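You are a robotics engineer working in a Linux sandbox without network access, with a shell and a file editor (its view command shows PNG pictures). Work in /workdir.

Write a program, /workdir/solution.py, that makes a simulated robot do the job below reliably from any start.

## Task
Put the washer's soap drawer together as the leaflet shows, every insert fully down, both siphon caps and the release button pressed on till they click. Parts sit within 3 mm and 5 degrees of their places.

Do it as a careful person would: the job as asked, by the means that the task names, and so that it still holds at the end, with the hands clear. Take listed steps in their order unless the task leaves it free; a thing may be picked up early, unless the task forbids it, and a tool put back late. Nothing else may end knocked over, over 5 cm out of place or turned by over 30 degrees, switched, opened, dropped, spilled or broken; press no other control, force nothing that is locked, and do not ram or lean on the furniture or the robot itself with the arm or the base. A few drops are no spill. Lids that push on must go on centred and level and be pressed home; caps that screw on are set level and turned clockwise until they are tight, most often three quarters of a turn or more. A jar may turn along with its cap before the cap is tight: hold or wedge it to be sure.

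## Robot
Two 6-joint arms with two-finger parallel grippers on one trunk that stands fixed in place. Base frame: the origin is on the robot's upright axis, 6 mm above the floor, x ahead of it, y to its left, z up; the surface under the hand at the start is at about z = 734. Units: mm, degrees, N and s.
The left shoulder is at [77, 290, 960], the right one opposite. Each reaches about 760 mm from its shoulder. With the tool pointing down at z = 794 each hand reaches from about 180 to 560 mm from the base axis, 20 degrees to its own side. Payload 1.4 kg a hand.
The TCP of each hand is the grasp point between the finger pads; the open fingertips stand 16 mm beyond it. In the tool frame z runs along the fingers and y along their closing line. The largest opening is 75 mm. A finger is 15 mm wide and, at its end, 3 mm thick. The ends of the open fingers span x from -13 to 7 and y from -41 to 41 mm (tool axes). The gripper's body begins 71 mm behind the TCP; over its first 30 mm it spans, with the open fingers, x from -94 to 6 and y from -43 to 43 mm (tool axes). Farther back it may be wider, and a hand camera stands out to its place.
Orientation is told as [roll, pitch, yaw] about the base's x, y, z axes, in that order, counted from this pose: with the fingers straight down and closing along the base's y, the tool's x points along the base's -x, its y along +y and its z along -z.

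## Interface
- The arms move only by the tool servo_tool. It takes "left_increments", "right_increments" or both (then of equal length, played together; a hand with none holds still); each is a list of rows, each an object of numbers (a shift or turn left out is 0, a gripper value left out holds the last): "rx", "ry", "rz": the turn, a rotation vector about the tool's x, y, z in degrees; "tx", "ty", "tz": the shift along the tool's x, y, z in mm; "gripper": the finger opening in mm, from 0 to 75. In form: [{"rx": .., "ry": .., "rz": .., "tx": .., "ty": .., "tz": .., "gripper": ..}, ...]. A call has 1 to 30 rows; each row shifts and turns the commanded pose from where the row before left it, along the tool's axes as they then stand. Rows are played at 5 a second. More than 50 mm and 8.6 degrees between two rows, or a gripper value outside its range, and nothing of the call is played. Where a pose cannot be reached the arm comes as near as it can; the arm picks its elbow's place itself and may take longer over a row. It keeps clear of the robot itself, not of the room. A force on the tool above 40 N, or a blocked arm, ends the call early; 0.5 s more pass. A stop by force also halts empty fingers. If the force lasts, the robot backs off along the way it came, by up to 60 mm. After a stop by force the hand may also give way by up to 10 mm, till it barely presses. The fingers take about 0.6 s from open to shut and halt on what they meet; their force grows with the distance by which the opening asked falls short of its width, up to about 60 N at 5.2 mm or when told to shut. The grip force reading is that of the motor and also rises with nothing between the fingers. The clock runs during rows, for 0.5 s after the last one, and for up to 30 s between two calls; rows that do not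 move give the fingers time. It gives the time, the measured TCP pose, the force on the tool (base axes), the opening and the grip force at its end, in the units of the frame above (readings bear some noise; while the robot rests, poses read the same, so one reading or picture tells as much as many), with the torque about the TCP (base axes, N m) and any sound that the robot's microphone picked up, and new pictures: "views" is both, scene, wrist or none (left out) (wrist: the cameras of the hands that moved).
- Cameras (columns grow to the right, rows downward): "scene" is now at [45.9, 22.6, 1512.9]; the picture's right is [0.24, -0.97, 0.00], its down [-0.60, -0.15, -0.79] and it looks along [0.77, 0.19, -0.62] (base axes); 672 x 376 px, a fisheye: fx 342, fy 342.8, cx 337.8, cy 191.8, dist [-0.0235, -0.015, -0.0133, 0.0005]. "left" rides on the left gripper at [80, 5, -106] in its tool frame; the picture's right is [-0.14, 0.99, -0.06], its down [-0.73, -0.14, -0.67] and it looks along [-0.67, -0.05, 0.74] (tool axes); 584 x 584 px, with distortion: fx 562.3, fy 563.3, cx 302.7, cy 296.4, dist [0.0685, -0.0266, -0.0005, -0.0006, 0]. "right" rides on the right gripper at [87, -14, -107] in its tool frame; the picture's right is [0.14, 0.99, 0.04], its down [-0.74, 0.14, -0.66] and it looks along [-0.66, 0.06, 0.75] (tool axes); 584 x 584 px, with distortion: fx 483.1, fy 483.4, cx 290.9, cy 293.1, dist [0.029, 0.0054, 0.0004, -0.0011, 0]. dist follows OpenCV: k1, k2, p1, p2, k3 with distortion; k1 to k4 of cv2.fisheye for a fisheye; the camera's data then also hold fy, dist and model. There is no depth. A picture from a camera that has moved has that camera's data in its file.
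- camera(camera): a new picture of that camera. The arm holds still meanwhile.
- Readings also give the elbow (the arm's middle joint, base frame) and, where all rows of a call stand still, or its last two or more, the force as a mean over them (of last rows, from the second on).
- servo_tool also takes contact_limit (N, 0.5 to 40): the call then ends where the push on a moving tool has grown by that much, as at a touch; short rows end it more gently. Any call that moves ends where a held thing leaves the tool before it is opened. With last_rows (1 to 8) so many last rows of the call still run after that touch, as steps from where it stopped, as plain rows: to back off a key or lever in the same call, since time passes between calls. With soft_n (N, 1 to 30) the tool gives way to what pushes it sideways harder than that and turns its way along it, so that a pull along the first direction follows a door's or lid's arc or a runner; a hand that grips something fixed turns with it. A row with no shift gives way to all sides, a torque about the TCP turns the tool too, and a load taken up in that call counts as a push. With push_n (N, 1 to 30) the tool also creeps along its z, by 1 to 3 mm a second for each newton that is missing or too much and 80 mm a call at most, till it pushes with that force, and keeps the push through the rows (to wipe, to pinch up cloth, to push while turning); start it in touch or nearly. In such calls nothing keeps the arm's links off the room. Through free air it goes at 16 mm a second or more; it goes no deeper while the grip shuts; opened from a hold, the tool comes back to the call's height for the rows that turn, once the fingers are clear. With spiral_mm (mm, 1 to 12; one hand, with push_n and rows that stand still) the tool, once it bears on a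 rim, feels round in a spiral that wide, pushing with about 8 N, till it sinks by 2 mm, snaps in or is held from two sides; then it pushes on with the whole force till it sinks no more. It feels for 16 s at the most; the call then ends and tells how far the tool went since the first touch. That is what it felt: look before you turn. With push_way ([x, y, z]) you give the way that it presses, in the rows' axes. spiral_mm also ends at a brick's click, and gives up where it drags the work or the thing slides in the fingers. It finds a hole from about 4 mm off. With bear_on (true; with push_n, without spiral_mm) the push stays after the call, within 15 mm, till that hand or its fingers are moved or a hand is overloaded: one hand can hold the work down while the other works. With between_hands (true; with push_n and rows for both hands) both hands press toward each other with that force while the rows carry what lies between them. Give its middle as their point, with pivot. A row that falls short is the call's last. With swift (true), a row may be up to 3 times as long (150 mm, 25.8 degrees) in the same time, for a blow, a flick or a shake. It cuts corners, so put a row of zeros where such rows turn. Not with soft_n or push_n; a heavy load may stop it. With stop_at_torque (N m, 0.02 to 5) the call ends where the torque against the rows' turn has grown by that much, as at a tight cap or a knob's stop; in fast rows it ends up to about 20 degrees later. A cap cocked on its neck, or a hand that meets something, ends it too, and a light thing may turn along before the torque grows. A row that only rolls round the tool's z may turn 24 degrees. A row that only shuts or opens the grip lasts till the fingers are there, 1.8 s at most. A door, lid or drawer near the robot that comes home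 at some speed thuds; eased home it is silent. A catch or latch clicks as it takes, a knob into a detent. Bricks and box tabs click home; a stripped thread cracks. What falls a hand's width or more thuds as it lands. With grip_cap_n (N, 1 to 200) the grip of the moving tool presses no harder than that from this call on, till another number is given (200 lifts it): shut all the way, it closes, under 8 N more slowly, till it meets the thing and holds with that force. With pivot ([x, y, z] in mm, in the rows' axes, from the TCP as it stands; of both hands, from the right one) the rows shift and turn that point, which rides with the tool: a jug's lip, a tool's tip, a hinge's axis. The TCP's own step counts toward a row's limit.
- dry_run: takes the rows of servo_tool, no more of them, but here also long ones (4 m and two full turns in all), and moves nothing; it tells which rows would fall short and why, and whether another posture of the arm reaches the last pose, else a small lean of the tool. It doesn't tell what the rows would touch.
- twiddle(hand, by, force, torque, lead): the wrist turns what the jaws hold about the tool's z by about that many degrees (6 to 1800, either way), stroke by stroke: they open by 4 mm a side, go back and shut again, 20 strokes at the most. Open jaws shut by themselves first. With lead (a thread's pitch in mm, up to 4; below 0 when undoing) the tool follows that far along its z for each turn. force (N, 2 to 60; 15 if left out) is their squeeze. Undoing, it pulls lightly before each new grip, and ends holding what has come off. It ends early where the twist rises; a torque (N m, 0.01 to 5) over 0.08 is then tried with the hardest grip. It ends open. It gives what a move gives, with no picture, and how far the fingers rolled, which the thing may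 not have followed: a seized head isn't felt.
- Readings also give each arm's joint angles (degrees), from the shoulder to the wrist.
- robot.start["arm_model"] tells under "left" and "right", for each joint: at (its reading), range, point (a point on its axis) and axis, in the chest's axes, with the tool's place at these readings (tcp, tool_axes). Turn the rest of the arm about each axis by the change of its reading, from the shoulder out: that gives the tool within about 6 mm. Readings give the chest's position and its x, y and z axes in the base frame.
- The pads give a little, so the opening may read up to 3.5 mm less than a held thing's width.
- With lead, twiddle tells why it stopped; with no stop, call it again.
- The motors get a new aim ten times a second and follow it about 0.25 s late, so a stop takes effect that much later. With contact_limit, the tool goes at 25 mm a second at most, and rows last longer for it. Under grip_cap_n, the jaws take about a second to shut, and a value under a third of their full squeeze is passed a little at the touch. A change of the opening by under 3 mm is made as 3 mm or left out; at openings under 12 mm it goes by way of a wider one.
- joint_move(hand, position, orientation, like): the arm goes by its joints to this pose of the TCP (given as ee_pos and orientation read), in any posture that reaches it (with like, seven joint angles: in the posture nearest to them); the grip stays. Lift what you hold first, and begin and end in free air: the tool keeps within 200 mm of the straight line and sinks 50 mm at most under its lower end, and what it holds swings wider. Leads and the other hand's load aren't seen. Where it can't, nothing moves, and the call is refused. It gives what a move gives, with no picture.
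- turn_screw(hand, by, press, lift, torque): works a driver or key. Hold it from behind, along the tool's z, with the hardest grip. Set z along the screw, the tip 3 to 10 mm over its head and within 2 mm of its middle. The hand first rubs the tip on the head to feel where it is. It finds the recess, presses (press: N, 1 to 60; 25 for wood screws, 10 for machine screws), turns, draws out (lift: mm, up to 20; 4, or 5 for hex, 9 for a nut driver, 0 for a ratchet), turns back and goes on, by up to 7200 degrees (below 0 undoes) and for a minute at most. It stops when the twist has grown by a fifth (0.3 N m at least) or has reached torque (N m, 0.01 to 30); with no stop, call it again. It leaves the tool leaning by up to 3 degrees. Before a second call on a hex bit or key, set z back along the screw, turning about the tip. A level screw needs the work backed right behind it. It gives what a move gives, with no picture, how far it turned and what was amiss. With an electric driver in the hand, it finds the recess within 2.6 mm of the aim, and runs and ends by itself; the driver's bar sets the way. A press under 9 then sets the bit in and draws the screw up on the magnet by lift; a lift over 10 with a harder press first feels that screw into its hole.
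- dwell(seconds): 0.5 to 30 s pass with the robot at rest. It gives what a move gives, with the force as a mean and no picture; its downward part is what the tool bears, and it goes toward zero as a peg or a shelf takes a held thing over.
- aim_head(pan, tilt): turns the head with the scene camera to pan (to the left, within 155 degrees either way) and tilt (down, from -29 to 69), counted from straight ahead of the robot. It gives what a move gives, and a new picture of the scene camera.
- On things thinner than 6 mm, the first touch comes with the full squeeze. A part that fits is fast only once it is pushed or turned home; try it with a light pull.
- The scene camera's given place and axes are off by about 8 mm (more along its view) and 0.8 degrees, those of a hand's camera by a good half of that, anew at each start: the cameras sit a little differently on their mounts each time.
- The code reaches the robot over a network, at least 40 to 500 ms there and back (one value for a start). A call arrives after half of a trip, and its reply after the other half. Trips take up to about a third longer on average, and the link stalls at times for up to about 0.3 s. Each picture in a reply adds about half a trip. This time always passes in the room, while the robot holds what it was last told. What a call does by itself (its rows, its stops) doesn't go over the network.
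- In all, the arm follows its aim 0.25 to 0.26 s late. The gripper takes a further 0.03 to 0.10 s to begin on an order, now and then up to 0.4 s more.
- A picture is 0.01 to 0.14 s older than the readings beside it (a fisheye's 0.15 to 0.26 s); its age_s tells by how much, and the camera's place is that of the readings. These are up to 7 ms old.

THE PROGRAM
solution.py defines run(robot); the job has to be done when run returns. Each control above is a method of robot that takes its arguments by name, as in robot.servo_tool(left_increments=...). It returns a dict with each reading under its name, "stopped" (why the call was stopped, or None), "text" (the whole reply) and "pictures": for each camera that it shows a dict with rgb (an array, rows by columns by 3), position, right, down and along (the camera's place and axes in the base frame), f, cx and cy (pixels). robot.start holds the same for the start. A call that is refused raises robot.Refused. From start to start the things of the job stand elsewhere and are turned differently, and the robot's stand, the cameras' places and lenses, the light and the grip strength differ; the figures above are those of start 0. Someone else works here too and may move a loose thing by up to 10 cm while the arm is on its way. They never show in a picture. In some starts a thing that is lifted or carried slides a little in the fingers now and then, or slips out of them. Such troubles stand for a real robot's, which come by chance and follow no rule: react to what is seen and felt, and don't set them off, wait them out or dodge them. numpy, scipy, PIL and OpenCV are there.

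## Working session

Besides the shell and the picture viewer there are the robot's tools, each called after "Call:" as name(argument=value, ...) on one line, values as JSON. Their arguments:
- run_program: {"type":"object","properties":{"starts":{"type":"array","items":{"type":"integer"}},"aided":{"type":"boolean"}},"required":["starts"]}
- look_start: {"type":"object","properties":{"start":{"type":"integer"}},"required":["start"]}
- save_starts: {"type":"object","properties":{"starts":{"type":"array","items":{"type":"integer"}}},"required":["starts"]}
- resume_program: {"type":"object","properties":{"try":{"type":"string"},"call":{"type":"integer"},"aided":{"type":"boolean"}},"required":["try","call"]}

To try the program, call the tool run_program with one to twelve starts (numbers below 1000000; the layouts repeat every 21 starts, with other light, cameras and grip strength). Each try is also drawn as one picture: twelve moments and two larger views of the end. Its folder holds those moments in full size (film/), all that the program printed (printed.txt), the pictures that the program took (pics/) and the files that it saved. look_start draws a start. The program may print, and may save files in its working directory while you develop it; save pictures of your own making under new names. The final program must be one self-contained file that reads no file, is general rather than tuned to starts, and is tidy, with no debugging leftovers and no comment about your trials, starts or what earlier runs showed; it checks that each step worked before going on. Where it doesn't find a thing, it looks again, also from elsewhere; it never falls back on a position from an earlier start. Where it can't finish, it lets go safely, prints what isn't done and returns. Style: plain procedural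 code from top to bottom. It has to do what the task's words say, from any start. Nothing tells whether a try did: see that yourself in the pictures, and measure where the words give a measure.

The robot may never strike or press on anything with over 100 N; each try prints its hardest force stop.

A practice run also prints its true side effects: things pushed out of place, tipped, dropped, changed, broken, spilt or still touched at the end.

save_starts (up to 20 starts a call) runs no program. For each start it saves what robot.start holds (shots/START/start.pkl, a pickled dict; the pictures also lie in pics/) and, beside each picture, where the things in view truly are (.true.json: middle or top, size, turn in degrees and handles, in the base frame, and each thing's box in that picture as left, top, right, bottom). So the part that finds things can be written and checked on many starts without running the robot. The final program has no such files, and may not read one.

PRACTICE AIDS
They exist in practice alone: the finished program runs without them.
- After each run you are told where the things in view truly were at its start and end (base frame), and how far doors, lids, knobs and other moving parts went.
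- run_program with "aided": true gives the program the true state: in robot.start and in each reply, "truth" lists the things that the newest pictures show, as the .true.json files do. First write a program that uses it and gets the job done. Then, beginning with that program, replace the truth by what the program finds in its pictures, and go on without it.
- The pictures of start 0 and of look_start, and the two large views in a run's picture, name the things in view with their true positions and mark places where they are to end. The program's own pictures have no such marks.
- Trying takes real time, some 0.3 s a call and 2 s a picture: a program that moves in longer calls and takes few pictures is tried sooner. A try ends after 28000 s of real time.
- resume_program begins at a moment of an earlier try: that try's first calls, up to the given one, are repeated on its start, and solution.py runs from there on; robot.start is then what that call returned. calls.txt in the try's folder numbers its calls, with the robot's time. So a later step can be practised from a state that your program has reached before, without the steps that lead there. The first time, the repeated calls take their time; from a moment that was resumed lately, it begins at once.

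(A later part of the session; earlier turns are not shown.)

```bash
cd /workdir && cat src/d_plan.py src/e_arm.py | head -c 29000
```

```text
# ---------------------------------------------------------------------------
# Planning: the room that an arm needs, and which grips lead to a part's place
# ---------------------------------------------------------------------------
PINCH = np.array([0.5, 0.0, 9.5])
FINGERTIP = 16.0
WIDE_OPEN = 75.0
OVER_DRAWER = 64.0
STAND_OFF = pose(-60 * Z)
SPARES = (26, 18, 12, 8)
FINGER_BALLS = np.array([(x, r, z, r) for z, r, row in (
    (14, 2, (4.5, -0.5, -5.5)), (8, 2.7, (4, -3.5, -11)), (1, 3.3, (3, -4, -11, -18)), (-7, 4.2, (2, -7, -15, -23)),
    (-17, 6, (0, -10, -20, -30)), (-29, 8.5, (-2, -14, -26, -38)), (-45, 12, (-6, -26, -48)),
    (-58, 13, (-7, -32, -60, -82))) for x in row])
HAND_BALLS = np.array([(x, y, -82, 17) for x in (-10, -44, -78) for y in (-31, 0, 31)]
                      + [(-44, 0, -118, 33), (-44, 0, -166, 48), (20, 0, -115, 12), (50, 0, -115, 12)])
TRUNK = make_shape([(-150, 160, -520, 520, 0, 860), (-150, 110, -380, 380, 0, 1010)], spacing=300)
HANDY_SPOTS = ((330, 0), (340, -140), (340, 140), (380, -300), (380, 300))
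GRIP_ANGLES = np.arange(0, 360, 5)
REGRIP_COST = {"cap": 3, "button": 3, "grille": 3, "strainer": 3, "panel": 6, "divider": 10, "gate": 10}

ARMS = {hand: {} for hand in HANDS}
WORLD = {"parts": [], "views": [], "sightings": [], "casts": {}, "sounds": []}


def hand_balls(hand, gap):
    """Balls (x, y, z, radius) that fill a hand, in its tool frame, the fingertips first."""
    fingers = FINGER_BALLS + (0, gap / 2, 0, 0)
    both = np.stack([fingers, fingers * (1, -1, 1, 1)], 1).reshape(-1, 4)
    return np.vstack([both, HAND_BALLS, np.r_[apply(ARMS[hand]["mount"], (0, 0, -8)), 21]])


def placed_balls(tools, balls):
    centres = balls[..., :3] @ np.swapaxes(tools[..., :3, :3], -1, -2) + tools[..., None, :3, 3]
    return np.concatenate([centres, np.broadcast_to(balls[..., 3:], centres.shape[:-1] + (1,))], -1)


def arm_balls(hand, q, gap=WIDE_OPEN):
    """Balls that fill a whole arm with what it holds, in the base frame."""
    heading = turn(Z * q[0])
    shoulder = np.array([60, 300 * SIDE[hand], 960]) + heading @ (20, 0, 0)
    elbow = shoulder + heading @ turn(Y * q[1]) @ (0, 0, 264)
    wrist = elbow + heading @ turn(Y * (q[1] + q[2] - 90)) @ (245, 0, 60)
    balls = hand_balls(hand, gap)
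    held = ARMS[hand].get("held")
    if held:
        points = KINDS[held["kind"]]["shape"]["points"]
        points = apply(held["in_hand"], points[::len(points) // 40 + 1])
        balls = np.vstack([balls, np.c_[points, np.ones(len(points))]])
    return np.vstack([placed_balls(forward(hand, q), balls), np.c_[np.linspace(wrist, elbow, 6), np.full(6, 48)]])


def box_distance(boxes, points):
    distance = FAR
    for box in boxes:
        beyond = np.maximum(box[::2] - points, points - box[1::2])
        distance = np.minimum(distance, norm(np.maximum(beyond, 0), axis=-1) + np.minimum(beyond.max(-1), 0))
    return distance


def clearances(balls, obstacles):
    """The free space round each ball, counted up to 40 mm. Obstacles are pairs of shape and pose."""
    free = np.full(balls.shape[:-1], 40.0)
    for shape, place in obstacles:
        boxes = np.vstack([shape["boxes"]] + [(x - r, x + r, y - r, y + r, a, b) for x, y, r, a, b in shape["rounds"]])
        corners = apply(place, shape["points"])
        reach = balls[..., 3:] + 40
        near = ((balls[..., :3] + reach > corners.min(0)) & (balls[..., :3] - reach < corners.max(0))).all(-1)
        distance = box_distance(boxes, apply(inv(place), balls[near][:, :3])) - balls[near][:, 3]
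        free[near] = np.minimum(free[near], distance)
    return free


def ball_gap(some, others):
    return (norm(some[:, None, :3] - others[:, :3], axis=-1) - some[:, None, 3] - others[:, 3]).min()


def others_than(part):
    return [other for other in WORLD["parts"] if other is not part and other["pose"] is not None]


def shapes_besides(part=None):
    return [(KINDS[other["kind"]]["shape"], other["pose"]) for other in others_than(part)]


def screens_for(part):
    """What may hide a part."""
    return [(DRAWER, WORLD["drawer"]), (FIXTURES, WORLD["board"])] + shapes_besides(part)


def obstacles_besides(part=None):
    """All that stands about, except the given part, what the hands hold and the foot of the leaflet's stand."""
    return screens_for(part) + [(LEAFLET, WORLD["leaflet"] @ pose(30 * Z)), (TRUNK, np.eye(4))]


def ground_height(points):
    local = apply(inv(WORLD["board"]), points)[..., :2]
    on_board = ((local > BOARD_BOX[0:4:2]) & (local < BOARD_BOX[1:4:2])).all(-1)
    in_drawer = (np.abs(apply(inv(WORLD["drawer"]), points)[..., :2]) < DRAWER_BOXES[0][1:4:2]).all(-1)
    return WORLD["board"][2, 3] - BOARD_THICKNESS * ~on_board + DRAWER_BOXES[0][5] * in_drawer


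def resting(shape, point, rotation):
    """The pose of a shape that rests on the ground with its middle over the point."""
    points = shape["points"] @ rotation.T
    position = point - (points.min(0) + points.max(0)) / 2
    position[2] = ground_height(point) - points[:, 2].min()
    return pose(position, rotation)


def posture_cost(hand, tools):
    """How awkward tool poses are for an arm; infinite where it cannot take them."""
    q = np.nan_to_num(inverse(hand, tools), nan=999.0)
    room = np.minimum(q - ARMS[hand]["offsets"] - JOINT_LOW, JOINT_HIGH - q + ARMS[hand]["offsets"]).min(-1)
    bend = np.minimum(q[..., 2], q[..., 2] - ARMS[hand]["offsets"][2])
    cost = ((np.maximum(12 - room, 0) / 6) ** 2 + (np.maximum(60 - bend, 0) / 14) ** 2
            + (q[..., 4] / 60) ** 2 + (np.maximum(q[..., 2] - 125, 0) / 15) ** 2)
    wary = placed_balls(tools, np.c_[[WRIST_IN_TOOL, (-44, 0, -82), PINCH, ARMS[hand]["mount"][:3, 3]], (85, 90, 70, 48)])
    off_trunk = (box_distance(TRUNK["boxes"], wary[..., :3]) > wary[..., 3]).all(-1) & (wary[..., 0, 0] > 240)
    return np.where((room > 3) & (bend > 32) & (q[..., 2] < 138) & off_trunk, cost, np.inf)


def grip_table(hand, kind):
    """All grips of a kind of part: tool poses in the part's frame, their widths and their costs."""
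    tables = KINDS[kind].setdefault("tables", {})
    if hand not in tables:
        tools, widths, costs = [], [], []
        for point, closing, width, reluctance in KINDS[kind]["grips"]:
            for y in (closing, -closing):
                for angle in GRIP_ANGLES:
                    z = turn(y * angle) @ (X if closing[2] else -Z)
                    tools.append(pose(point, np.array([np.cross(y, z), y, z]).T) @ pose(-PINCH))
                    widths.append(width)
                    costs.append(reluctance)
        balls = placed_balls(np.array(tools), np.array([hand_balls(hand, width + 3) for width in widths]))
        free = clearances(balls, [(KINDS[kind]["shape"], np.eye(4))]).min(-1)
        tables[hand] = np.array(tools), np.array(widths, float), np.where(free > 1, costs, np.inf)
    return tables[hand]


def straddling(tools, spare):
    """Where tools stand while their fingers are so much wider than the part. If the closing line slopes, the lower
    finger goes no deeper than it will be when shut, and from above the fingertips lie evenly on both sides."""
    across, result = unit(tools[..., :3, 1] * (1, 1, 0)), tools.copy()
    result[..., :3, 3] -= (FINGERTIP - PINCH[2]) * across * (across * tools[..., :3, 2]).sum(-1, keepdims=True)
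    result[..., 2, 3] += spare / 2 * np.abs(tools[..., 2, 1])
    return result


def room_cost(hand, tools, gaps, obstacles):
    """How cramped tool poses are; infinite where the hand would touch something. Fingertips may touch the ground."""
    shapes = {gap: hand_balls(hand, gap) for gap in set(gaps)}
    balls = placed_balls(tools, np.array([shapes[gap] for gap in gaps]))
    above = clearances(balls, [(GROUND, WORLD["board"])]) + 8 * (np.arange(balls.shape[1]) < 20)
    free = np.minimum(clearances(balls, obstacles), above).min(-1)
    return np.where(free > 1.5, (np.maximum(8 - free, 0) / 3) ** 2 + np.maximum(25 - free, 0) / 50, np.inf)


def grip_costs(hand, kind, places, obstacles, rise, spare, tilt_weight):
    """Costs (places by grips) of holding a part at these places, coming from so high above
    with the fingers so much wider than the part."""
    grips, widths, own_costs = grip_table(hand, kind)
    tools = np.asarray(places)[:, None] @ grips
    tilt = np.degrees(np.arccos(np.clip(-tools[..., 2, 2], -1, 1)))
    cost = own_costs + tilt_weight * (tilt / 30) ** 2 + 200 / spare * tools[..., 2, 1] ** 2
    cost[(tilt > 62) | (np.abs(tools[..., 2, 1]) > 0.68)] = np.inf
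    for height in (0, rise):
        live = np.isfinite(cost)
        cost[live] += 0.5 * posture_cost(hand, pose(Z * height) @ tools[live])
    live = np.isfinite(cost)
    if live.any():
        gaps = np.minimum(np.broadcast_to(widths, cost.shape)[live] + spare, WIDE_OPEN)
        cost[live] += room_cost(hand, straddling(tools[live], spare), gaps, obstacles)
    return cost


def stops_for(part, rests):
    """Level places with room round them for setting a part down: for each, all poses that look the same."""
    kind = KINDS[part["kind"]]
    corner = np.array([180.0, -520.0, 0.0])
    grid = corner + 10 * np.moveaxis(np.indices((50, 105, 1)), 0, -1)[:, :, 0]
    grid[..., 2] = heights = ground_height(grid)
    balls = np.stack([np.concatenate([grid + height * Z, np.full((50, 105, 1), 20)], -1) for height in (8, 35, 60)])
    step = ndimage.maximum_filter(heights, 3) > ndimage.minimum_filter(heights, 3)
    room = np.minimum(clearances(balls, obstacles_besides(part)).min(0) + 20, 25 * ndimage.distance_transform_edt(~step))
    middles, stops = grid[10:40, 10:95].reshape(-1, 3), []
    for rest in rests:
        standing = abs(rest[2, 2]) > 0.9
        for yaw in ALL_TURNS[:24 // len(kind["alike"])] if standing else ALL_TURNS:
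            rotation = yaw[:3, :3] @ rest
            footprint = np.unique(np.round((kind["shape"]["points"] - kind["shape"]["middle"]) @ rotation[:2].T / 10), axis=0)
            cells = np.round((middles - corner)[:, None, :2] / 10 + footprint).astype(int)
            free = room[cells[..., 0], cells[..., 1]].min(1)
            merit = 3 * free - 1000 * (free < 20)
            for index in {np.argmax(merit - norm(middles[:, :2] - spot, axis=1)) for spot in HANDY_SPOTS}:
                stops.append(resting(kind["shape"], middles[index], rotation)
                             @ np.array(kind["alike"] if standing or len(kind["alike"]) < 3 else HALF_TURNS))
    return stops


def levelled(kind, place):
    """A round part's pose, spun about its axis till its y is level."""
    if KINDS[kind]["alike"] is not ALL_TURNS:
        return place
    return place @ pose(rotation=turn(Z * np.degrees(np.arctan2(place[2, 1], place[2, 0]))))


def plan_regrips(part, onward, targets, aside):
    """Lower the costs (hands by grips) of going on with a part where setting it down and taking it anew is cheaper,
    and note those places in the targets. A part that is only put aside is done with when it is far from here."""
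    kind, grips = part["kind"], grip_table("left", part["kind"])[0]
    is_round = KINDS[kind]["alike"] is ALL_TURNS
    stops = stops_for(part, KINDS[kind]["rests"] if is_round else [UPRIGHT])
    places, stop_of = np.vstack(stops), np.repeat(np.arange(len(stops)), [len(stop) for stop in stops])
    picking = np.array([grip_costs(hand, kind, places, obstacles_besides(part), 30, 20, 0.3) for hand in HANDS])
    # A stout part rights itself when it is let go leaning a little.
    leans = np.arange(-2, 3) if is_round or kind == "strainer" else np.zeros(1, int)
    neighbours = np.array([np.roll(np.arange(len(grips)).reshape(-1, len(GRIP_ANGLES)), -lean, -1).ravel() for lean in leans])
    putting = np.array([picking[..., some] + 0.25 * lean ** 2 for lean, some in zip(leans, neighbours)])
    for _ in range(1 if aside else 4):
        from_stop = np.array([0.0 if aside and norm((stop[0] - part["pose"])[:2, 3]) > 150 else np.inf for stop in stops])
        np.minimum.at(from_stop, stop_of, (picking + onward[:, None]).min((0, 2)))
        by_stop = putting.min(0) + from_stop[stop_of][:, None] + REGRIP_COST[kind]
        for h, g in np.argwhere(by_stop.min(1) < onward - 1e-6):
            best = by_stop[h, :, g].argmin()
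            leaning = grips[neighbours[putting[:, h, best, g].argmin(), g]]
            onward[h, g], targets[h, g] = by_stop[h, best, g], places[best] @ leaning @ inv(grips[g])


def plan_hand_over(kind, taking, onward):
    """The cheapest way to pass a part from hand to hand in the air, for the costs (hands by grips) of taking it
    and of going on with it: that cost, the first hand's index, both grips and the part's pose."""
    grips, widths, _ = grip_table("left", kind)
    meetings = np.array([pose((400, 0, WORLD["board"][2, 3] + 190), rotation) @ pose(-KINDS[kind]["shape"]["middle"])
                         for rotation in Rotation.random(1500, 0).as_matrix()])
    best = np.inf, 0, 0, 0, None
    for h, hands in enumerate((HANDS, HANDS[::-1])):
        choices = [], []
        for hand, costs, ways in zip(hands, (taking[h], onward[1 - h]), choices):
            for g in 3 * np.argsort(costs[::3])[:30]:
                tools = meetings @ grips[g]
                cost = costs[g] + (posture_cost(hand, tools) + posture_cost(hand, tools @ STAND_OFF)) / 2
                ways.append((g, np.where(tools[:, 2, 2] < 0, cost, np.inf),
                             placed_balls(grips[g], hand_balls(hand, min(widths[g] + 20, WIDE_OPEN)))))
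        for first, first_cost, first_balls in choices[0]:
            for second, second_cost, second_balls in choices[1]:
                fingers = ball_gap(first_balls, second_balls)
                bodies = ball_gap(first_balls[first_balls[:, 3] > 10], second_balls[second_balls[:, 3] > 10])
                cost = first_cost + second_cost + (max(20 - fingers, 0) / 6) ** 2 + (max(70 - bodies, 0) / 15) ** 2
                if cost.min() < best[0] and fingers > 5:
                    best = cost.min(), h, first, second, meetings[cost.argmin()]
    return best


def plan_move(part, step):
    """The first move on the cheapest way of a part to its seat (without a step: out of the way): the hand, the grip,
    the fingers' opening, the part's pose for that grip and where it goes, or the move of the hand that it is passed to.
    None if there is no way."""
    kind, obstacles = part["kind"], obstacles_besides(part)
    alike, grips, widths = np.array(KINDS[kind]["alike"]), *grip_table("left", kind)[:2]
    rolls = KINDS[kind]["alike"] is ALL_TURNS and abs(part["pose"][2, 2]) < 0.3
    starts = levelled(kind, part["pose"]) @ (FINE_TURNS if rolls else alike)
    taking = np.array([[grip_costs(hand, kind, starts, obstacles, 30, spare, 0.3) + (14 / spare) ** 2 - 0.29
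                        for spare in SPARES] for hand in HANDS])
    for hand, grip in part.get("bad grips", ()):
        taking[HANDS.index(hand), :, :, widths == widths[grip]] += 0.7
    if not np.isfinite(taking).any():
        return None
    direct, targets = np.full((2, len(grips)), np.inf), np.zeros((2, len(grips), 4, 4))
    if step:
        seats, rise = WORLD["drawer"] @ pose(step["seat"]) @ alike, OVER_DRAWER - step["seat"][2]
        seating = np.array([grip_costs(hand, kind, pose(4 * Z) @ seats, obstacles, rise, 7, 1.5) for hand in HANDS])
        direct, targets = seating.min(1), seats[seating.argmin(1)]
    least, onward = taking.min((1, 2)), direct.copy()
    if (least + direct).min() > REGRIP_COST[kind] + 1:
        plan_regrips(part, onward, targets, not step)

    def move(h, g, start, spare):
        return {"hand": HANDS[h], "grip": g, "opening": min(widths[g] + spare, WIDE_OPEN), "start": start,
                "target": targets[h, g], "final": onward[h, g] == direct[h, g]}

    cost, (h, g), passed_on = (least + onward).min(), np.unravel_index((least + onward).argmin(), least.shape), None
    if cost > 2 * MAKESHIFT:
        passing = plan_hand_over(kind, least, onward)
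        if passing[0] < cost + MAKESHIFT:
            cost, h, g = passing[:3]
            passed_on = move(1 - h, *passing[3:], SPARES[0])
    spare, start = np.unravel_index(taking[h, :, :, g].argmin(), taking.shape[1:3])
    log("  plan cost", cost)
    return dict(move(h, g, starts[start], SPARES[spare]), passed_on=passed_on) if np.isfinite(cost) else None


# ---------------------------------------------------------------------------
# Moving. The joints are springs with dry friction, so each is commanded
# a little beyond where it should stop; that lead is learnt along the way.
# ---------------------------------------------------------------------------
STIFFNESS = np.radians([80.0, 80.0, 80.0, 10.0, 10.0, 10.0])
FIRST_LEADS = np.array([[-0.3, -1.6, -1.0, -0.5, -0.75, -0.8], [0.35, 1.2, 0.6, 0.65, 0.8, 0.8]])
SLOW_FRICTION = np.array([1, 1.35, 1, 1, 1, 1])
SHOULDER = np.eye(6)[1]
# An arm's errors: joint offsets, sag of the joints under load, the camera's mount, the arm's base.
ERROR_SPREADS = np.array([2, 2, 2, 3, 3, 3] + [0.1, 0.15, 0.15, 1, 1, 0.5] + [4] * 3 + [0.4] * 3 + [2] * 3 + [0.4] * 3)


class Trouble(Exception):
    """A step did not go as planned."""


def weight_torques(hand, q):
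    """Roughly the torques (N m) that hold the arm up."""
    def energy(angles):
        elbow = 264 * np.cos(np.radians(angles[1]))
        wrist = elbow + (turn(Y * (angles[1] + angles[2] - 90)) @ (245, 0, 60))[2]
        return 0.00981 * (0.9 * apply(forward(hand, angles), (-40, 0, -100))[2] + wrist + 1.5 * elbow)
    return (np.array([energy(q + step) for step in np.eye(6) * 0.01]) - energy(q)) / np.radians(0.01)


def model_tool(hand, q, errors=None, torques=None):
    """Where the tool is, by the arm's known errors, when the joints read q."""
    errors = ARMS[hand]["errors"] if errors is None else errors
    torques = weight_torques(hand, q) if torques is None else torques
    return nudged(forward(hand, q + errors[:6] - errors[6:12] * torques), errors[18:], np.array([60, 300 * SIDE[hand], 960]))


def true_tool(hand, q):
    """The same, mended by what the hand's camera saw last if that was near by."""
    tool, (seen_at, step) = model_tool(hand, q), ARMS[hand]["mend"]
    return nudged(tool, step * np.exp(-(norm(tool[:3, 3] - seen_at) / 150) ** 4), seen_at)


def tool_now(hand):
    return true_tool(hand, ARMS[hand]["q"])


def joints_for(hand, tool):
    """The joint readings at which the tool really has this pose, or None."""
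    q = inverse(hand, tool) - ARMS[hand]["offsets"]
    for _ in range(3):
        if np.isfinite(q).all():
            q = q + inverse(hand, tool) - inverse(hand, true_tool(hand, q))
    return q if (q > JOINT_LOW + 1).all() and (q < JOINT_HIGH - 1).all() and q[2] > 20 else None


def within_reach(hand, goal):
    """A tool pose, leaning outwards a little where the arm would be too nearly stretched."""
    across = unit(np.cross(Z, goal[:3, 3] - (60, 300 * SIDE[hand], 0)))
    for lean in range(10):
        tool = nudged(goal, np.r_[0, 0, 0, -lean * across], apply(goal, PINCH))
        q = joints_for(hand, tool)
        if q is not None and q[2] > 32:
            return tool
    return goal


def balls_at(hand, q):
    return arm_balls(hand, q + ARMS[hand]["offsets"], ARMS[hand]["gap"])


def other_hand(hand):
    return HANDS[hand == "left"]


def note_readings(reply):
    WORLD["sounds"] += re.findall(r"snap|click|pop", " ".join(re.findall(r"heard:.*", reply.get("text", ""))))
    for hand in HANDS:
        if hand + "_ee_pos" in reply:
            q = inverse(hand, read_pose(reply, hand))
            ARMS[hand].update(gap=reply[hand + "_finger_gap"], force=np.array(reply[hand + "_ft_force"]))
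            if np.isfinite(q).all():
                ARMS[hand]["q"] = q


def jump(robot, hand, tool):
    """A free move by the joints, which also makes the commanded pose known."""
    angles = Rotation.from_matrix(tool[:3, :3] @ DOWN).as_euler("xyz", degrees=True)
    try:
        note_readings(robot.joint_move(hand=hand, position=tool[:3, 3].tolist(), orientation=angles.tolist()))
    except robot.Refused as refusal:
        raise Trouble(f"a move of the {hand} arm was refused: {refusal}") from refusal
    ARMS[hand].update(aim=inverse(hand, tool), astray=False)


def play(robot, hand, aims, gap=None):
    """Command one set of joint angles after the other."""
    arm, rows = ARMS[hand], []
    for aim in np.clip(aims, JOINT_LOW, JOINT_HIGH):
        whole = inv(forward(hand, arm["aim"])) @ forward(hand, aim)
        count = int(max(norm(whole[:3, 3]) / 47, norm(turn_vector(whole)) / 8.3)) + 1
        tools = [forward(hand, q) for q in np.linspace(arm["aim"], aim, count + 1)]
        for change in (inv(a) @ b for a, b in zip(tools, tools[1:])):
            rows.append(dict(zip(("tx", "ty", "tz", "rx", "ry", "rz"), np.r_[change[:3, 3], turn_vector(change)].tolist())))
        arm["aim"] = aim
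    if gap is not None:
        rows[0]["gripper"] = float(np.clip(gap, 0, WIDE_OPEN))
    for first in range(0, len(rows), 30):
        reply = robot.servo_tool(**{hand + "_increments": rows[first:first + 30]})
        note_readings(reply)
        if reply["stopped"] or "out of reach" in reply["text"]:
            arm.update(aim=arm["q"], astray=True)
            raise Trouble(f"the {hand} arm was stopped: {reply['stopped'] or 'out of reach'}")


def lead_for(hand, change, slow=False):
    """The commands' lead that moves joints the way of the change and leaves the others at rest."""
    down, up = ARMS[hand]["leads"]
    return (up + down) / 2 + (up - down) / 2 * np.sign(change) * (np.abs(change) > 0.15) * (SLOW_FRICTION if slow else 1)


def relax(robot, hand, gap=None):
    """Gently take the tension out of the joints, and set the fingers."""
    tense, slack = ARMS[hand]["aim"], ARMS[hand]["q"] + lead_for(hand, np.zeros(6))
    play(robot, hand, list(np.linspace(tense, slack, int(np.abs(tense - slack).max()) + 2)[1:]) + [slack], gap)


def jog(robot, hand, way):
    """The smallest move of the shoulder, down (1) or up (-1). Tells whether the tool was free to go."""
    before, height = ARMS[hand]["q"], tool_now(hand)[2, 3]
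    for extra in (0.85, 1.25, 1.8):
        play(robot, hand, [before + lead_for(hand, way * SHOULDER) + way * extra * SHOULDER] * 2)
        if way > 0 and ARMS[hand]["force"][2] > 3:
            break
        if way * (ARMS[hand]["q"] - before)[1] > 0.25:
            return way * (height - tool_now(hand)[2, 3]) > 1.2
    return False


def follow(robot, hand, path, stride=35.0, gap=None, learn=True):
    """Go through the joint angles of a path, the tool by about the stride (mm) a row."""
    arm = ARMS[hand]
    corners, aims = [arm["q"]] + list(path), []
    for start, end in zip(corners, corners[1:]):
        sweep = jacobian(hand, (start + end) / 2) @ (end - start)
        count = int(max(norm(sweep[:3]) / stride, norm(sweep[3:]) / min(7.5, stride / 2))) + 1
        aims += list(np.linspace(start, end, count + 1)[1 if aims else 0:] + lead_for(hand, end - start, not learn))
    play(robot, hand, aims + aims[-1:] * 2, gap)
    if learn:
        for joint in np.flatnonzero(np.abs(corners[-1] - corners[-2]) > 1):
            way = int(corners[-1][joint] > corners[-2][joint])
            surprise = arm["aim"][joint] - arm["q"][joint] - arm["leads"][way, joint]
            arm["leads"][way, joint] += 0.3 * np.clip(surprise, -0.7, 0.7)


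def go_straight(robot, hand, goal, stride=10.0, learn=False):
    start = tool_now(hand)
    step = difference(goal, start, start[:3, 3])
    shares = np.linspace(0, 1, int(norm(step[:3]) / 25) + 2)[1:]
    path = [joints_for(hand, nudged(start, step * share, start[:3, 3])) for share in shares]
    if path[-1] is None:
        raise Trouble(f"the {hand} hand cannot reach its goal")
    follow(robot, hand, [q for q in path if q is not None], stride, learn=learn)


def point_slopes(hand, point):
    """The Jacobian of a point that rides with the tool."""
    slopes = jacobian(hand, ARMS[hand]["q"] + ARMS[hand]["offsets"])
    slopes[:3] += np.cross(np.radians(slopes[3:].T), tool_now(hand)[:3, :3] @ point).T
    return slopes


def lead_for_force(hand, point, force):
    """The commands' lead with which a point of the tool exerts a force (N)."""
    return np.degrees(point_slopes(hand, point)[:3].T @ force) / 1000 / STIFFNESS


def wrist_change(hand, goal, point, lowered=False, axes=np.eye(3)):
    """The change of the wrist's joints that brings a point of the tool in line, along the third of the axes, with its
    place in the goal pose, and the miss that it mends. If the shoulder is yet to lower the tool, its arc is allowed for."""
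    here, both = tool_now(hand), np.kron(np.eye(2), axes.T)
    slopes, miss = both @ point_slopes(hand, point), both @ difference(goal, here, apply(here, point))
    rows, joints = ([0, 1, 5, 2], [3, 4, 5, 1]) if lowered else ([0, 1, 5], [3, 4, 5])
    change = np.r_[0, 0, 0, np.linalg.lstsq(slopes[np.ix_(rows, joints)], miss[rows], rcond=0.01)[0][:3]]
    return change, miss - slopes[:, 1] * miss[2] / slopes[2, 1] if lowered else miss


def nudge_wrist(robot, hand, change, boost, extra=0.0):
    """Turn the wrist's joints a little. The boost grows for those that lag."""
    before, way = ARMS[hand]["q"], np.sign(change) * (np.abs(change) > (1, 1, 1, 0.06, 0.08, 0.25))
    sides = (way > 0).astype(int), np.arange(6)
    change = np.clip(change, -2, 2) * np.abs(way)
    play(robot, hand, [before + change + lead_for(hand, way) + way * boost[sides] + extra] * 2)
    boost[sides] += 0.8 * np.clip(way * (before + change - ARMS[hand]["q"]), -0.3, 0.5)


def settle(robot, hand, goal, point=PINCH, tolerance=1.0, lowered=False, axes=np.eye(3), tries=7):
    """Bring a point of the tool over its place in the goal pose. The large joints move in jerks,
    so this is left to the wrist."""
    boost = np.zeros((2, 6))
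    for _ in range(tries):
        change, miss = wrist_change(hand, goal, point, lowered, axes)
        if norm(miss[:2]) < tolerance and abs(miss[5]) < tolerance:
            break
        nudge_wrist(robot, hand, change, boost)


def raised(hand, q, height):
    """Joint angles with the tool so much higher, leaning outwards as far as the wrist needs it."""
    tool, across = forward(hand, q), turn(Z * q[0]) @ Y
    for lean in range(0, 60, 4):
        high = inverse(hand, nudged(tool, np.r_[height * Z, -lean * across], tool[:3, 3]))
        if (high > np.minimum(q, JOINT_LOW + 3) - 0.1).all() and (high < np.maximum(q, JOINT_HIGH - 3) + 0.1).all() \
                and high[2] > min(q[2] - 1, 30):
            return high
    return q - (0, height / 8, 0, 0, 0, 0)


def path_room(hand, path, obstacles):
    """The least free space of an arm along a path of joint angles."""
    poses = np.vstack([np.linspace(a, b, int(np.abs((b - a) * (2, 2, 2, 1, 1, 0.6)).max() / 3) + 2)
                       for a, b in zip(path, path[1:])])
    balls = np.vstack([balls_at(hand, q) for q in poses])
    other = balls_at(other_hand(hand), ARMS[other_hand(hand)]["q"])
    return clearances(balls, obstacles + [(GROUND, WORLD["board"])]).min(), ball_gap(balls, other)


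def parked(hand):
    return inverse(hand, pose((270, 450 * SIDE[hand], 980), DOWN))


def get_clear(robot, hand):
    """After a stop, go up into free air and make the commanded pose known again. The other arm gives way if it must."""
    try:
        rise(robot, hand, 70)
    except Trouble:
        other = other_hand(hand)
        follow(robot, other, [raised(other, ARMS[other]["q"], 30) + (12 * SIDE[other], 0, 0, 0, 0, 0)], 10, learn=False)
        rise(robot, hand, 40)
    jump(robot, hand, forward(hand, np.clip(ARMS[hand]["q"], JOINT_LOW + 2, JOINT_HIGH - 2)))


def travel(robot, hand, goal, gap=None, yielding=True):
    """Go to these joint angles over all that stands in the way; the other arm makes room if it must."""
    if goal is None:
        raise Trouble(f"the {hand} hand cannot reach its goal")
    if ARMS[hand]["astray"]:
        get_clear(robot, hand)
    start, obstacles, choices = ARMS[hand]["q"], obstacles_besides(), []
    wanted = min(18, path_room(hand, [start] * 2, obstacles)[0] - 3, path_room(hand, [goal] * 2, obstacles)[0] - 3)
    least = 30 if norm((forward(hand, goal) - forward(hand, start))[:2]) < 50 else 85
    for height, drawn_in in ((least, 0), (110, 0), (140, 0), (100, 25), (180, 0), (150, 45), (60, 0)):
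        ends = [raised(hand, q, max(WORLD["board"][2, 3] + height - (balls_at(hand, q) @ (0, 0, 1, -1)).min(), 0))
                for q in (start, goal)]
        over = [ends[0], (ends[0] + ends[1]) / 2 + drawn_in * np.array([0, -1, 1, 0, 0, 0]), ends[1]]
        path = [start] + over + [goal]
        room, apart = path_room(hand, path, obstacles)
        choices.append((min(room - wanted, path_room(hand, over, obstacles)[0] - 18, FAR if yielding else apart - 30), apart, path))
        if choices[-1][0] >= 0:
            break
    margin, apart, path = max(choices, key=lambda choice: ch
```

```bash
cd /workdir && cat src/d_plan.py src/e_arm.py | tail -c +29001; cat src/f_look.py
```

```text
oice[0])
    if margin < -15:
        raise Trouble(f"there is no free way for the {hand} hand")
    if apart < 30 and yielding and norm(goal - parked(hand)) > 1:
        travel(robot, other_hand(hand), parked(other_hand(hand)))
    follow(robot, hand, [q for before, q in zip(path, path[1:]) if np.abs(q - before).max() > 0.01] or [goal], gap=gap)


def come_over(robot, hand, goal, height, gap=None):
    """Travel to so high above a tool pose, leaning if it is not to be reached otherwise."""
    high, low = joints_for(hand, shifted(goal, height * Z)), joints_for(hand, goal)
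    travel(robot, hand, raised(hand, low, height) if high is None and low is not None else high, gap)


def rise(robot, hand, height, stride=10.0):
    """Lift the tool straight up."""
    q = ARMS[hand]["q"]
    follow(robot, hand, [raised(hand, q, h) for h in np.linspace(0, height, int(height / 25) + 2)[1:]], stride, learn=False)


# ---------------------------------------------------------------------------
# Looking, and learning the arms' and cameras' errors from the drawer
# ---------------------------------------------------------------------------
GAZE = unit((-0.48, 0, 0.88))


def finger_edges(gap):
    """The sharp edges of both fingers as a shape in the tool frame."""
    shape = {"boxes": np.zeros((0, 6)), "rounds": np.zeros((0, 5)), "insets": np.zeros(3)}
    lines = [(np.add(ends, (0, gap / 2, 0)) * (1, side, 1), count) for side in (1, -1) for *ends, count in (
        ((-8.1, 0, 15), (-46.6, 1.98, -30), 40), ((6, 3.23, 15), (6, 6.95, -6), 14), ((6, 0, 16), (-3, 0, 16), 6),
        ((6, 8.34, -12), (6, 20.05, -40), 20), ((6, -0.44, 15), (6, 2.79, -40), 20))]
    shape["points"] = np.vstack([np.linspace(*ends, count + 2)[1:-1] for ends, count in lines])
    shape["tangents"] = np.vstack([np.tile(unit(ends[1] - ends[0]), (count, 1)) for ends, count in lines])
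    return shape


def hand_blocks(gap):
    """Eight-cornered blocks that make up the fingers and the body of a hand, in its tool frame."""
    levels = np.r_[np.arange(16, -40, -4), -48, -68]
    backs = np.interp(-levels, (-16, 33, 48), (-7.5, -50, -95))
    thicknesses = np.interp(-levels, (-16, 6, 20, 48), (3.2, 7, 13, 27))
    slices = np.array([[(x, gap / 2 + y, z) for x in (back, 6) for y in (0, thickness)]
                       for z, back, thickness in zip(levels, backs, thicknesses)])
    finger = np.concatenate([slices[:-1], slices[1:]], 1)
    return np.vstack([finger, finger * (1, -1, 1), [[(x, y, z) for x in (-95, -12) for y in (-52, 52) for z in (-54, -95)]]])


def mask_arms(view, own=None):
    """Note where the arms hide the scene in a view."""
    cube = np.array([(x, y, z) for x in (-1, 1) for y in (-1, 1) for z in (-1, 1)])
    blocks = []
    for hand in HANDS:
        blocks += list(apply(tool_now(hand), hand_blocks(ARMS[hand]["gap"])))
        if hand != own:
            blocks += [ball[:3] + cube * ball[3] for ball in balls_at(hand, ARMS[hand]["q"]) if ball[3] > 20]
    local = apply(inv(view["pose"]), blocks)
    nearest = norm(local, axis=-1).min(1)
    hidden = np.full(view["range"].shape, FAR, np.float32)
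    for index in np.argsort(-nearest):
        if local[index, :, 2].min() > 10:
            cv2.fillConvexPoly(hidden, cv2.convexHull(project(view, blocks[index]).astype(np.int32)), nearest[index])
    view["range"] = np.minimum(view["range"], cv2.erode(hidden, np.ones((7, 7), np.uint8)))


def hand_view(robot, hand):
    view = make_view(robot.camera(camera=hand)["pictures"][hand])
    view.update(camera=hand, q=ARMS[hand]["q"], gap=ARMS[hand]["gap"], pose=tool_now(hand) @ ARMS[hand]["mount"])
    mask_arms(view, hand)
    return view


def view_joints(hand, target, azimuths, distance, elevation=58, lowest=95, avoid=None, screens=()):
    """Joint angles from which a hand's camera sees the target past the screens about as wished,
    and how far they miss the wish."""
    tools, costs = [], []
    for azimuth in range(0, 360, 15):
        askew = np.abs((azimuth - np.array(azimuths) + 180) % 360 - 180).min()
        for slope in range(26, 90, 8):
            rotation = turn(Z * azimuth) @ turn(Y * (slope - 61)) @ DOWN
            for away in distance + np.arange(0, 300, 25):
                tools.append(pose(target - rotation @ (ARMS[hand]["mount"][:3, 3] + GAZE * away), rotation))
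                costs.append((askew / 25) ** 2 + ((slope - elevation) / 16) ** 2 + ((away - distance) / 70) ** 2)
    costs, eyes = np.array(costs) + posture_cost(hand, np.array(tools)), (tools @ ARMS[hand]["mount"])[:, :3, 3]
    for shape, place in screens:
        costs += sum(6 * blocked(shape, apply(inv(place), target), apply(inv(place), eyes), grow) for grow in (0, 5))
    for index in np.argsort(costs)[:np.isfinite(costs).sum()]:
        balls = arm_balls(hand, inverse(hand, tools[index]))
        if ((balls @ (0, 0, 1, -1)).min() > WORLD["board"][2, 3] + lowest
                and (avoid is None or ball_gap(balls, avoid) > 62) and clearances(balls, obstacles_besides()).min() > 25):
            return joints_for(hand, tools[index]), costs[index]
    return None, np.inf


def look_at(robot, hand, target, azimuths, distance, elevation=58, lowest=95):
    travel(robot, hand, view_joints(hand, target, azimuths, distance, elevation, lowest)[0], WIDE_OPEN)
    return hand_view(robot, hand)


def search_about(view, shape, place, radius, roll):
    """Fit a shape whose pose is known within about the radius (mm) and the roll (degrees)."""
    right, down, along = view["pose"][:3, :3].T
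    seen = apply(place, shape["points"])
    seen = seen[in_sight(view, seen)]
    pivot = seen.mean(0) if len(seen) else place[:3, 3]
    pixel = norm(pivot - view["pose"][:3, 3]) / view["focal"][0]
    shifts, guesses = shift_grid(radius, 2.5 * pixel, right, down), [(9.0, place)]
    for angle in np.linspace(-roll, roll, 2 * int(roll / 1.5) + 1):
        for depth in np.arange(-int(radius / 16), int(radius / 16) + 1) * 8:
            guess = nudged(place, np.r_[along * depth, along * angle], pivot)
            scores = score_shifts(view, shape, guess, shifts, 4, 300)
            guesses.append((scores.max(), shifted(guess, shifts[scores.argmax()])))
    guesses.sort(key=lambda guess: -guess[0])
    belief = trust([radius / 2] * 3 + [max(roll / 2, 0.7)] * 3)
    starts, fits = [guess for _, guess in guesses[:5]], []
    for reaches in ((7, 6, 4, 3, 2, 1.5), (10, 9, 8, 7, 6, 5, 4, 3, 2, 1.5), (8, 7, 6, 5, 4, 3, 2, 1.5)):
        fits += [fit_edges([view], shape, start, belief, reaches, shapes_besides(), place, pivot) for start in starts]
        fits.sort(key=lambda fit: -fit["score"])
        starts = [fits[0]["pose"]]
    return fits[0]


def find_station(view):
    """The drawer on its board in a view of the head: the best fit over all places and turns within reach."""
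    shifts, guesses = shift_grid(330, 9), []
    for yaw in range(-126, -50, 4):
        guess = pose((470, -40, 750), turn(Z * yaw))
        scores = score_shifts(view, STATION, guess, shifts, 5, 260)
        guesses.append((scores.max(), shifted(guess, shifts[scores.argmax()])))
    guesses.sort(key=lambda guess: -guess[0])
    fits = [fit_edges([view], STATION, guess, trust([20, 20, 15, 1, 1, 5]), (5, 4, 3, 2, 2, 1.5)) for _, guess in guesses[:6]]
    return max(fits, key=lambda fit: fit["score"])


def find_leaflet(view):
    shifts, guesses = shift_grid(220, 5), []
    for yaw in range(-30, 31, 3):
        guess = WORLD["board"] @ pose((80, 230, -BOARD_THICKNESS), turn(Z * yaw) @ turn(X * -LEAFLET_LEAN))
        scores = score_shifts(view, LEAFLET, guess, shifts, 4)
        guesses.append((scores.max(), shifted(guess, shifts[scores.argmax()])))
    guesses.sort(key=lambda guess: -guess[0])
    fits = [fit_edges([view], LEAFLET, guess, trust([10, 10, 0.5, 1, 4, 3])) for _, guess in guesses[:4]]
    return max(fits, key=lambda fit: fit["score"])


def fit_fingers(hand, views):
    """Find the camera's true place on the hand from the fingers in its pictures."""
    arm, shape = ARMS[hand], finger_edges(views[0]["gap"])
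    views = [dict(view, pose=arm["given mount"], blur=None, range=np.full_like(view["range"], FAR)) for view in views]
    right, down, along = arm["given mount"][:3, :3].T
    shifts = np.vstack([shift_grid(15, 0.6, right, down) + along * depth for depth in np.arange(-14, 15, 2)])
    scores = sum(score_shifts(view, shape, np.eye(4), shifts, 3, 70) for view in views[:2])
    fit = fit_edges(views, shape, pose(shifts[scores.argmax()]), trust(ERROR_SPREADS[12:18]), expected=np.eye(4))
    if fit["score"] > 0.5:
        arm["fingers"] = {"mount": inv(fit["pose"]) @ arm["given mount"], "pivot": fit["pivot"],
                          "weights": root_information(fit, [0.2] * 3 + [0.2] * 3)}
        arm["mount"] = arm["fingers"]["mount"]


def root_information(fit, floor):
    """Weights for the misses of a fitted pose, which is never better than the floor (mm and degrees)."""
    spread = inv(fit["information"] + 1e-4 * np.eye(6)) + np.diag(np.square(floor))
    return np.linalg.cholesky(inv((spread + spread.T) / 2)).T


def mount_with(hand, errors):
    given = ARMS[hand]["given mount"]
    return nudged(given, errors[12:18], given[:3, 3])


def calibration_misses(values, hand):
    """Weighted misses of what a hand's camera saw, for the drawer's place (four values) and the arm's errors."""
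    drawer, errors = pose(values[:3], turn(Z * values[3])), values[4:]
    mount, misses = mount_with(hand, errors), [errors / ERROR_SPREADS]
    if "fingers" in ARMS[hand]:
        seen = ARMS[hand]["fingers"]
        misses.append(seen["weights"] @ difference(mount, seen["mount"], seen["pivot"]))
    for seen in WORLD["sightings"]:
        if seen["hand"] == hand:
            place = model_tool(hand, seen["q"], errors, seen["torques"]) @ mount @ seen["drawer"]
            misses.append(seen["weights"] @ difference(place, drawer, seen["pivot"]))
    return np.concatenate(misses)


def calibrate():
    """Find the drawer's true pose and both arms' errors from all sightings so far."""
    values = np.concatenate([WORLD["station"]] + [ARMS[hand]["errors"] for hand in HANDS])
    own = {"left": np.arange(28), "right": np.r_[:4, 28:52]}
    for _ in range(2):
        information, pull = np.zeros((52, 52)), np.zeros(52)
        information[:4, :4] = np.diag(1 / np.square([12, 12, 12, 1.0]))
        pull[:4] = information[:4, :4] @ (WORLD["station by head"] - values[:4])
        for hand, some in own.items():
            misses = calibration_misses(values[some], hand)
            slopes = np.array([calibration_misses(values[some] + step, hand) - misses for step in np.eye(28) * 0.01]) / 0.01
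            information[np.ix_(some, some)] += slopes @ slopes.T
            pull[some] -= slopes @ misses
        values = values + np.linalg.solve(information, pull)
    drawer = pose(values[:3], turn(Z * values[3]))
    WORLD.update(station=values[:4], leaflet=drawer @ inv(WORLD["board"]) @ WORLD["leaflet"], board=drawer, drawer=drawer)
    for hand, some in own.items():
        errors = values[some[4:]]
        sag = errors[6:12] * weight_torques(hand, np.array([0, 50, 65, 55, 0, 0]))
        ARMS[hand].update(errors=errors, offsets=errors[:6] - sag, mount=mount_with(hand, errors))


def head_view(robot):
    """A view of the head, for which the arms must be parked, and the board's pose as it has it."""
    for pan in (-8, 15, -30):
        view = dict(make_view(robot.aim_head(pan=pan, tilt=54)["pictures"]["scene"]), camera="scene")
        mask_arms(view)
        fit = find_station(view)
        if fit["score"] > 0.35:
            return view, fit["pose"]
    raise Trouble("the drawer is not to be seen")


def azimuth_of(direction):
    return float(np.degrees(np.arctan2(direction[1], direction[0])))


def get_bearings(robot):
    """Park the arms and find the drawer and the leaflet with the head."""
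    note_readings(robot.start)
    for hand in HANDS:
        view = dict(make_view(robot.start["pictures"][hand]), gap=ARMS[hand]["gap"])
        mount = inv(read_pose(robot.start, hand)) @ view["pose"]
        ARMS[hand].update({"given mount": mount}, mount=mount, errors=np.zeros(24), offsets=np.zeros(6),
                          leads=FIRST_LEADS.copy(), held=None, mend=(np.zeros(3), np.zeros(6)))
        fit_fingers(hand, [view])
        jump(robot, hand, forward(hand, parked(hand)))
    view, board = head_view(robot)
    station = np.r_[board[:3, 3], azimuth_of(board[:3, 0])]
    WORLD.update({"station by head": station}, station=station, board=board, drawer=board)
    WORLD.update(leaflet=find_leaflet(view)["pose"], views=[dict(view, board=inv(view["pose"]) @ board)])
    calibrate()


def overview(robot):
    """Park the arms and look with the head. If the board has moved, all on it has moved along."""
    for hand in HANDS:
        travel(robot, hand, parked(hand))
    view, board = head_view(robot)
    change = np.r_[board[:3, 3], azimuth_of(board[:3, 0])] - WORLD["station by head"]
    log("overview", change)
    if norm(change[:2]) > 4 or abs(change[3]) > 1:
        move = nudged(np.eye(4), np.r_[change[:2], 0, 0, 0, change[3]], WORLD["board"][:3, 3])
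        for part in others_than(None):
            if ground_height(part["pose"][:3, 3]) > WORLD["board"][2, 3] - 1:
                part["pose"] = move @ part["pose"]
        WORLD.update({"station by head": WORLD["station by head"] + change},
                     board=move @ WORLD["board"], drawer=move @ WORLD["drawer"])
    return dict(view, pose=WORLD["board"] @ inv(board) @ view["pose"])


# Views over the whole board: hand, target in the drawer's frame, azimuth, distance, elevation.
TOUR = [("right", (10, 0), 20, 360, 55), ("right", (0, 30), 90, 300, 55), ("right", (0, 100), 50, 330, 75),
        ("right", (50, 10), -40, 270, 62), ("right", (260, 100), -20, 360, 60), ("right", (270, -60), -30, 360, 65),
        ("right", (220, 0), 100, 360, 45),
        ("left", (-30, 0), -30, 360, 55), ("left", (-60, 20), -95, 290, 62), ("left", (-210, 30), -85, 360, 50),
        ("left", (-250, 50), -10, 360, 58), ("left", (-260, 30), 75, 340, 55)]


def survey(robot):
    """Look over the board with both hands, and calibrate them on the way."""
    for hand in HANDS:
        views = []
        for _, target, azimuth, distance, elevation in (stop for stop in TOUR if stop[0] == hand):
            known = sum(seen["hand"] == hand for seen in WORLD["sightings"])
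            view = look_at(robot, hand, apply(WORLD["board"], (*target, 25)), [azimuth], distance, elevation, 95 if known else 130)
            fit = search_about(view, STATION, WORLD["board"], *((60, 9), (24, 3), (12, 1.5))[min(known, 2)])
            views.append(view)
            log("tour", hand, target, round(fit["score"], 2), fit["count"], difference(fit["pose"], WORLD["board"], fit["pivot"]))
            if fit["score"] > 0.5 and fit["count"] > 120:
                WORLD["sightings"].append({"hand": hand, "q": view["q"], "torques": weight_torques(hand, view["q"]),
                                           "drawer": inv(view["pose"]) @ fit["pose"], "pivot": fit["pivot"],
                                           "weights": root_information(fit, [0.7] * 3 + [0.15] * 3)})
                calibrate()
        if sum(seen["hand"] == hand for seen in WORLD["sightings"]) < 2:
            raise Trouble(f"the {hand} hand's camera does not find the drawer")
        fit_fingers(hand, views)
        WORLD["views"] += views
        travel(robot, hand, parked(hand))
    calibrate()
    for view in WORLD["views"]:
        hand = view["camera"]
        view["pose"] = true_tool(hand, view["q"]) @ ARMS[hand]["mount"] if hand in HANDS else WORLD["board"] @ inv(view["board"])
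```

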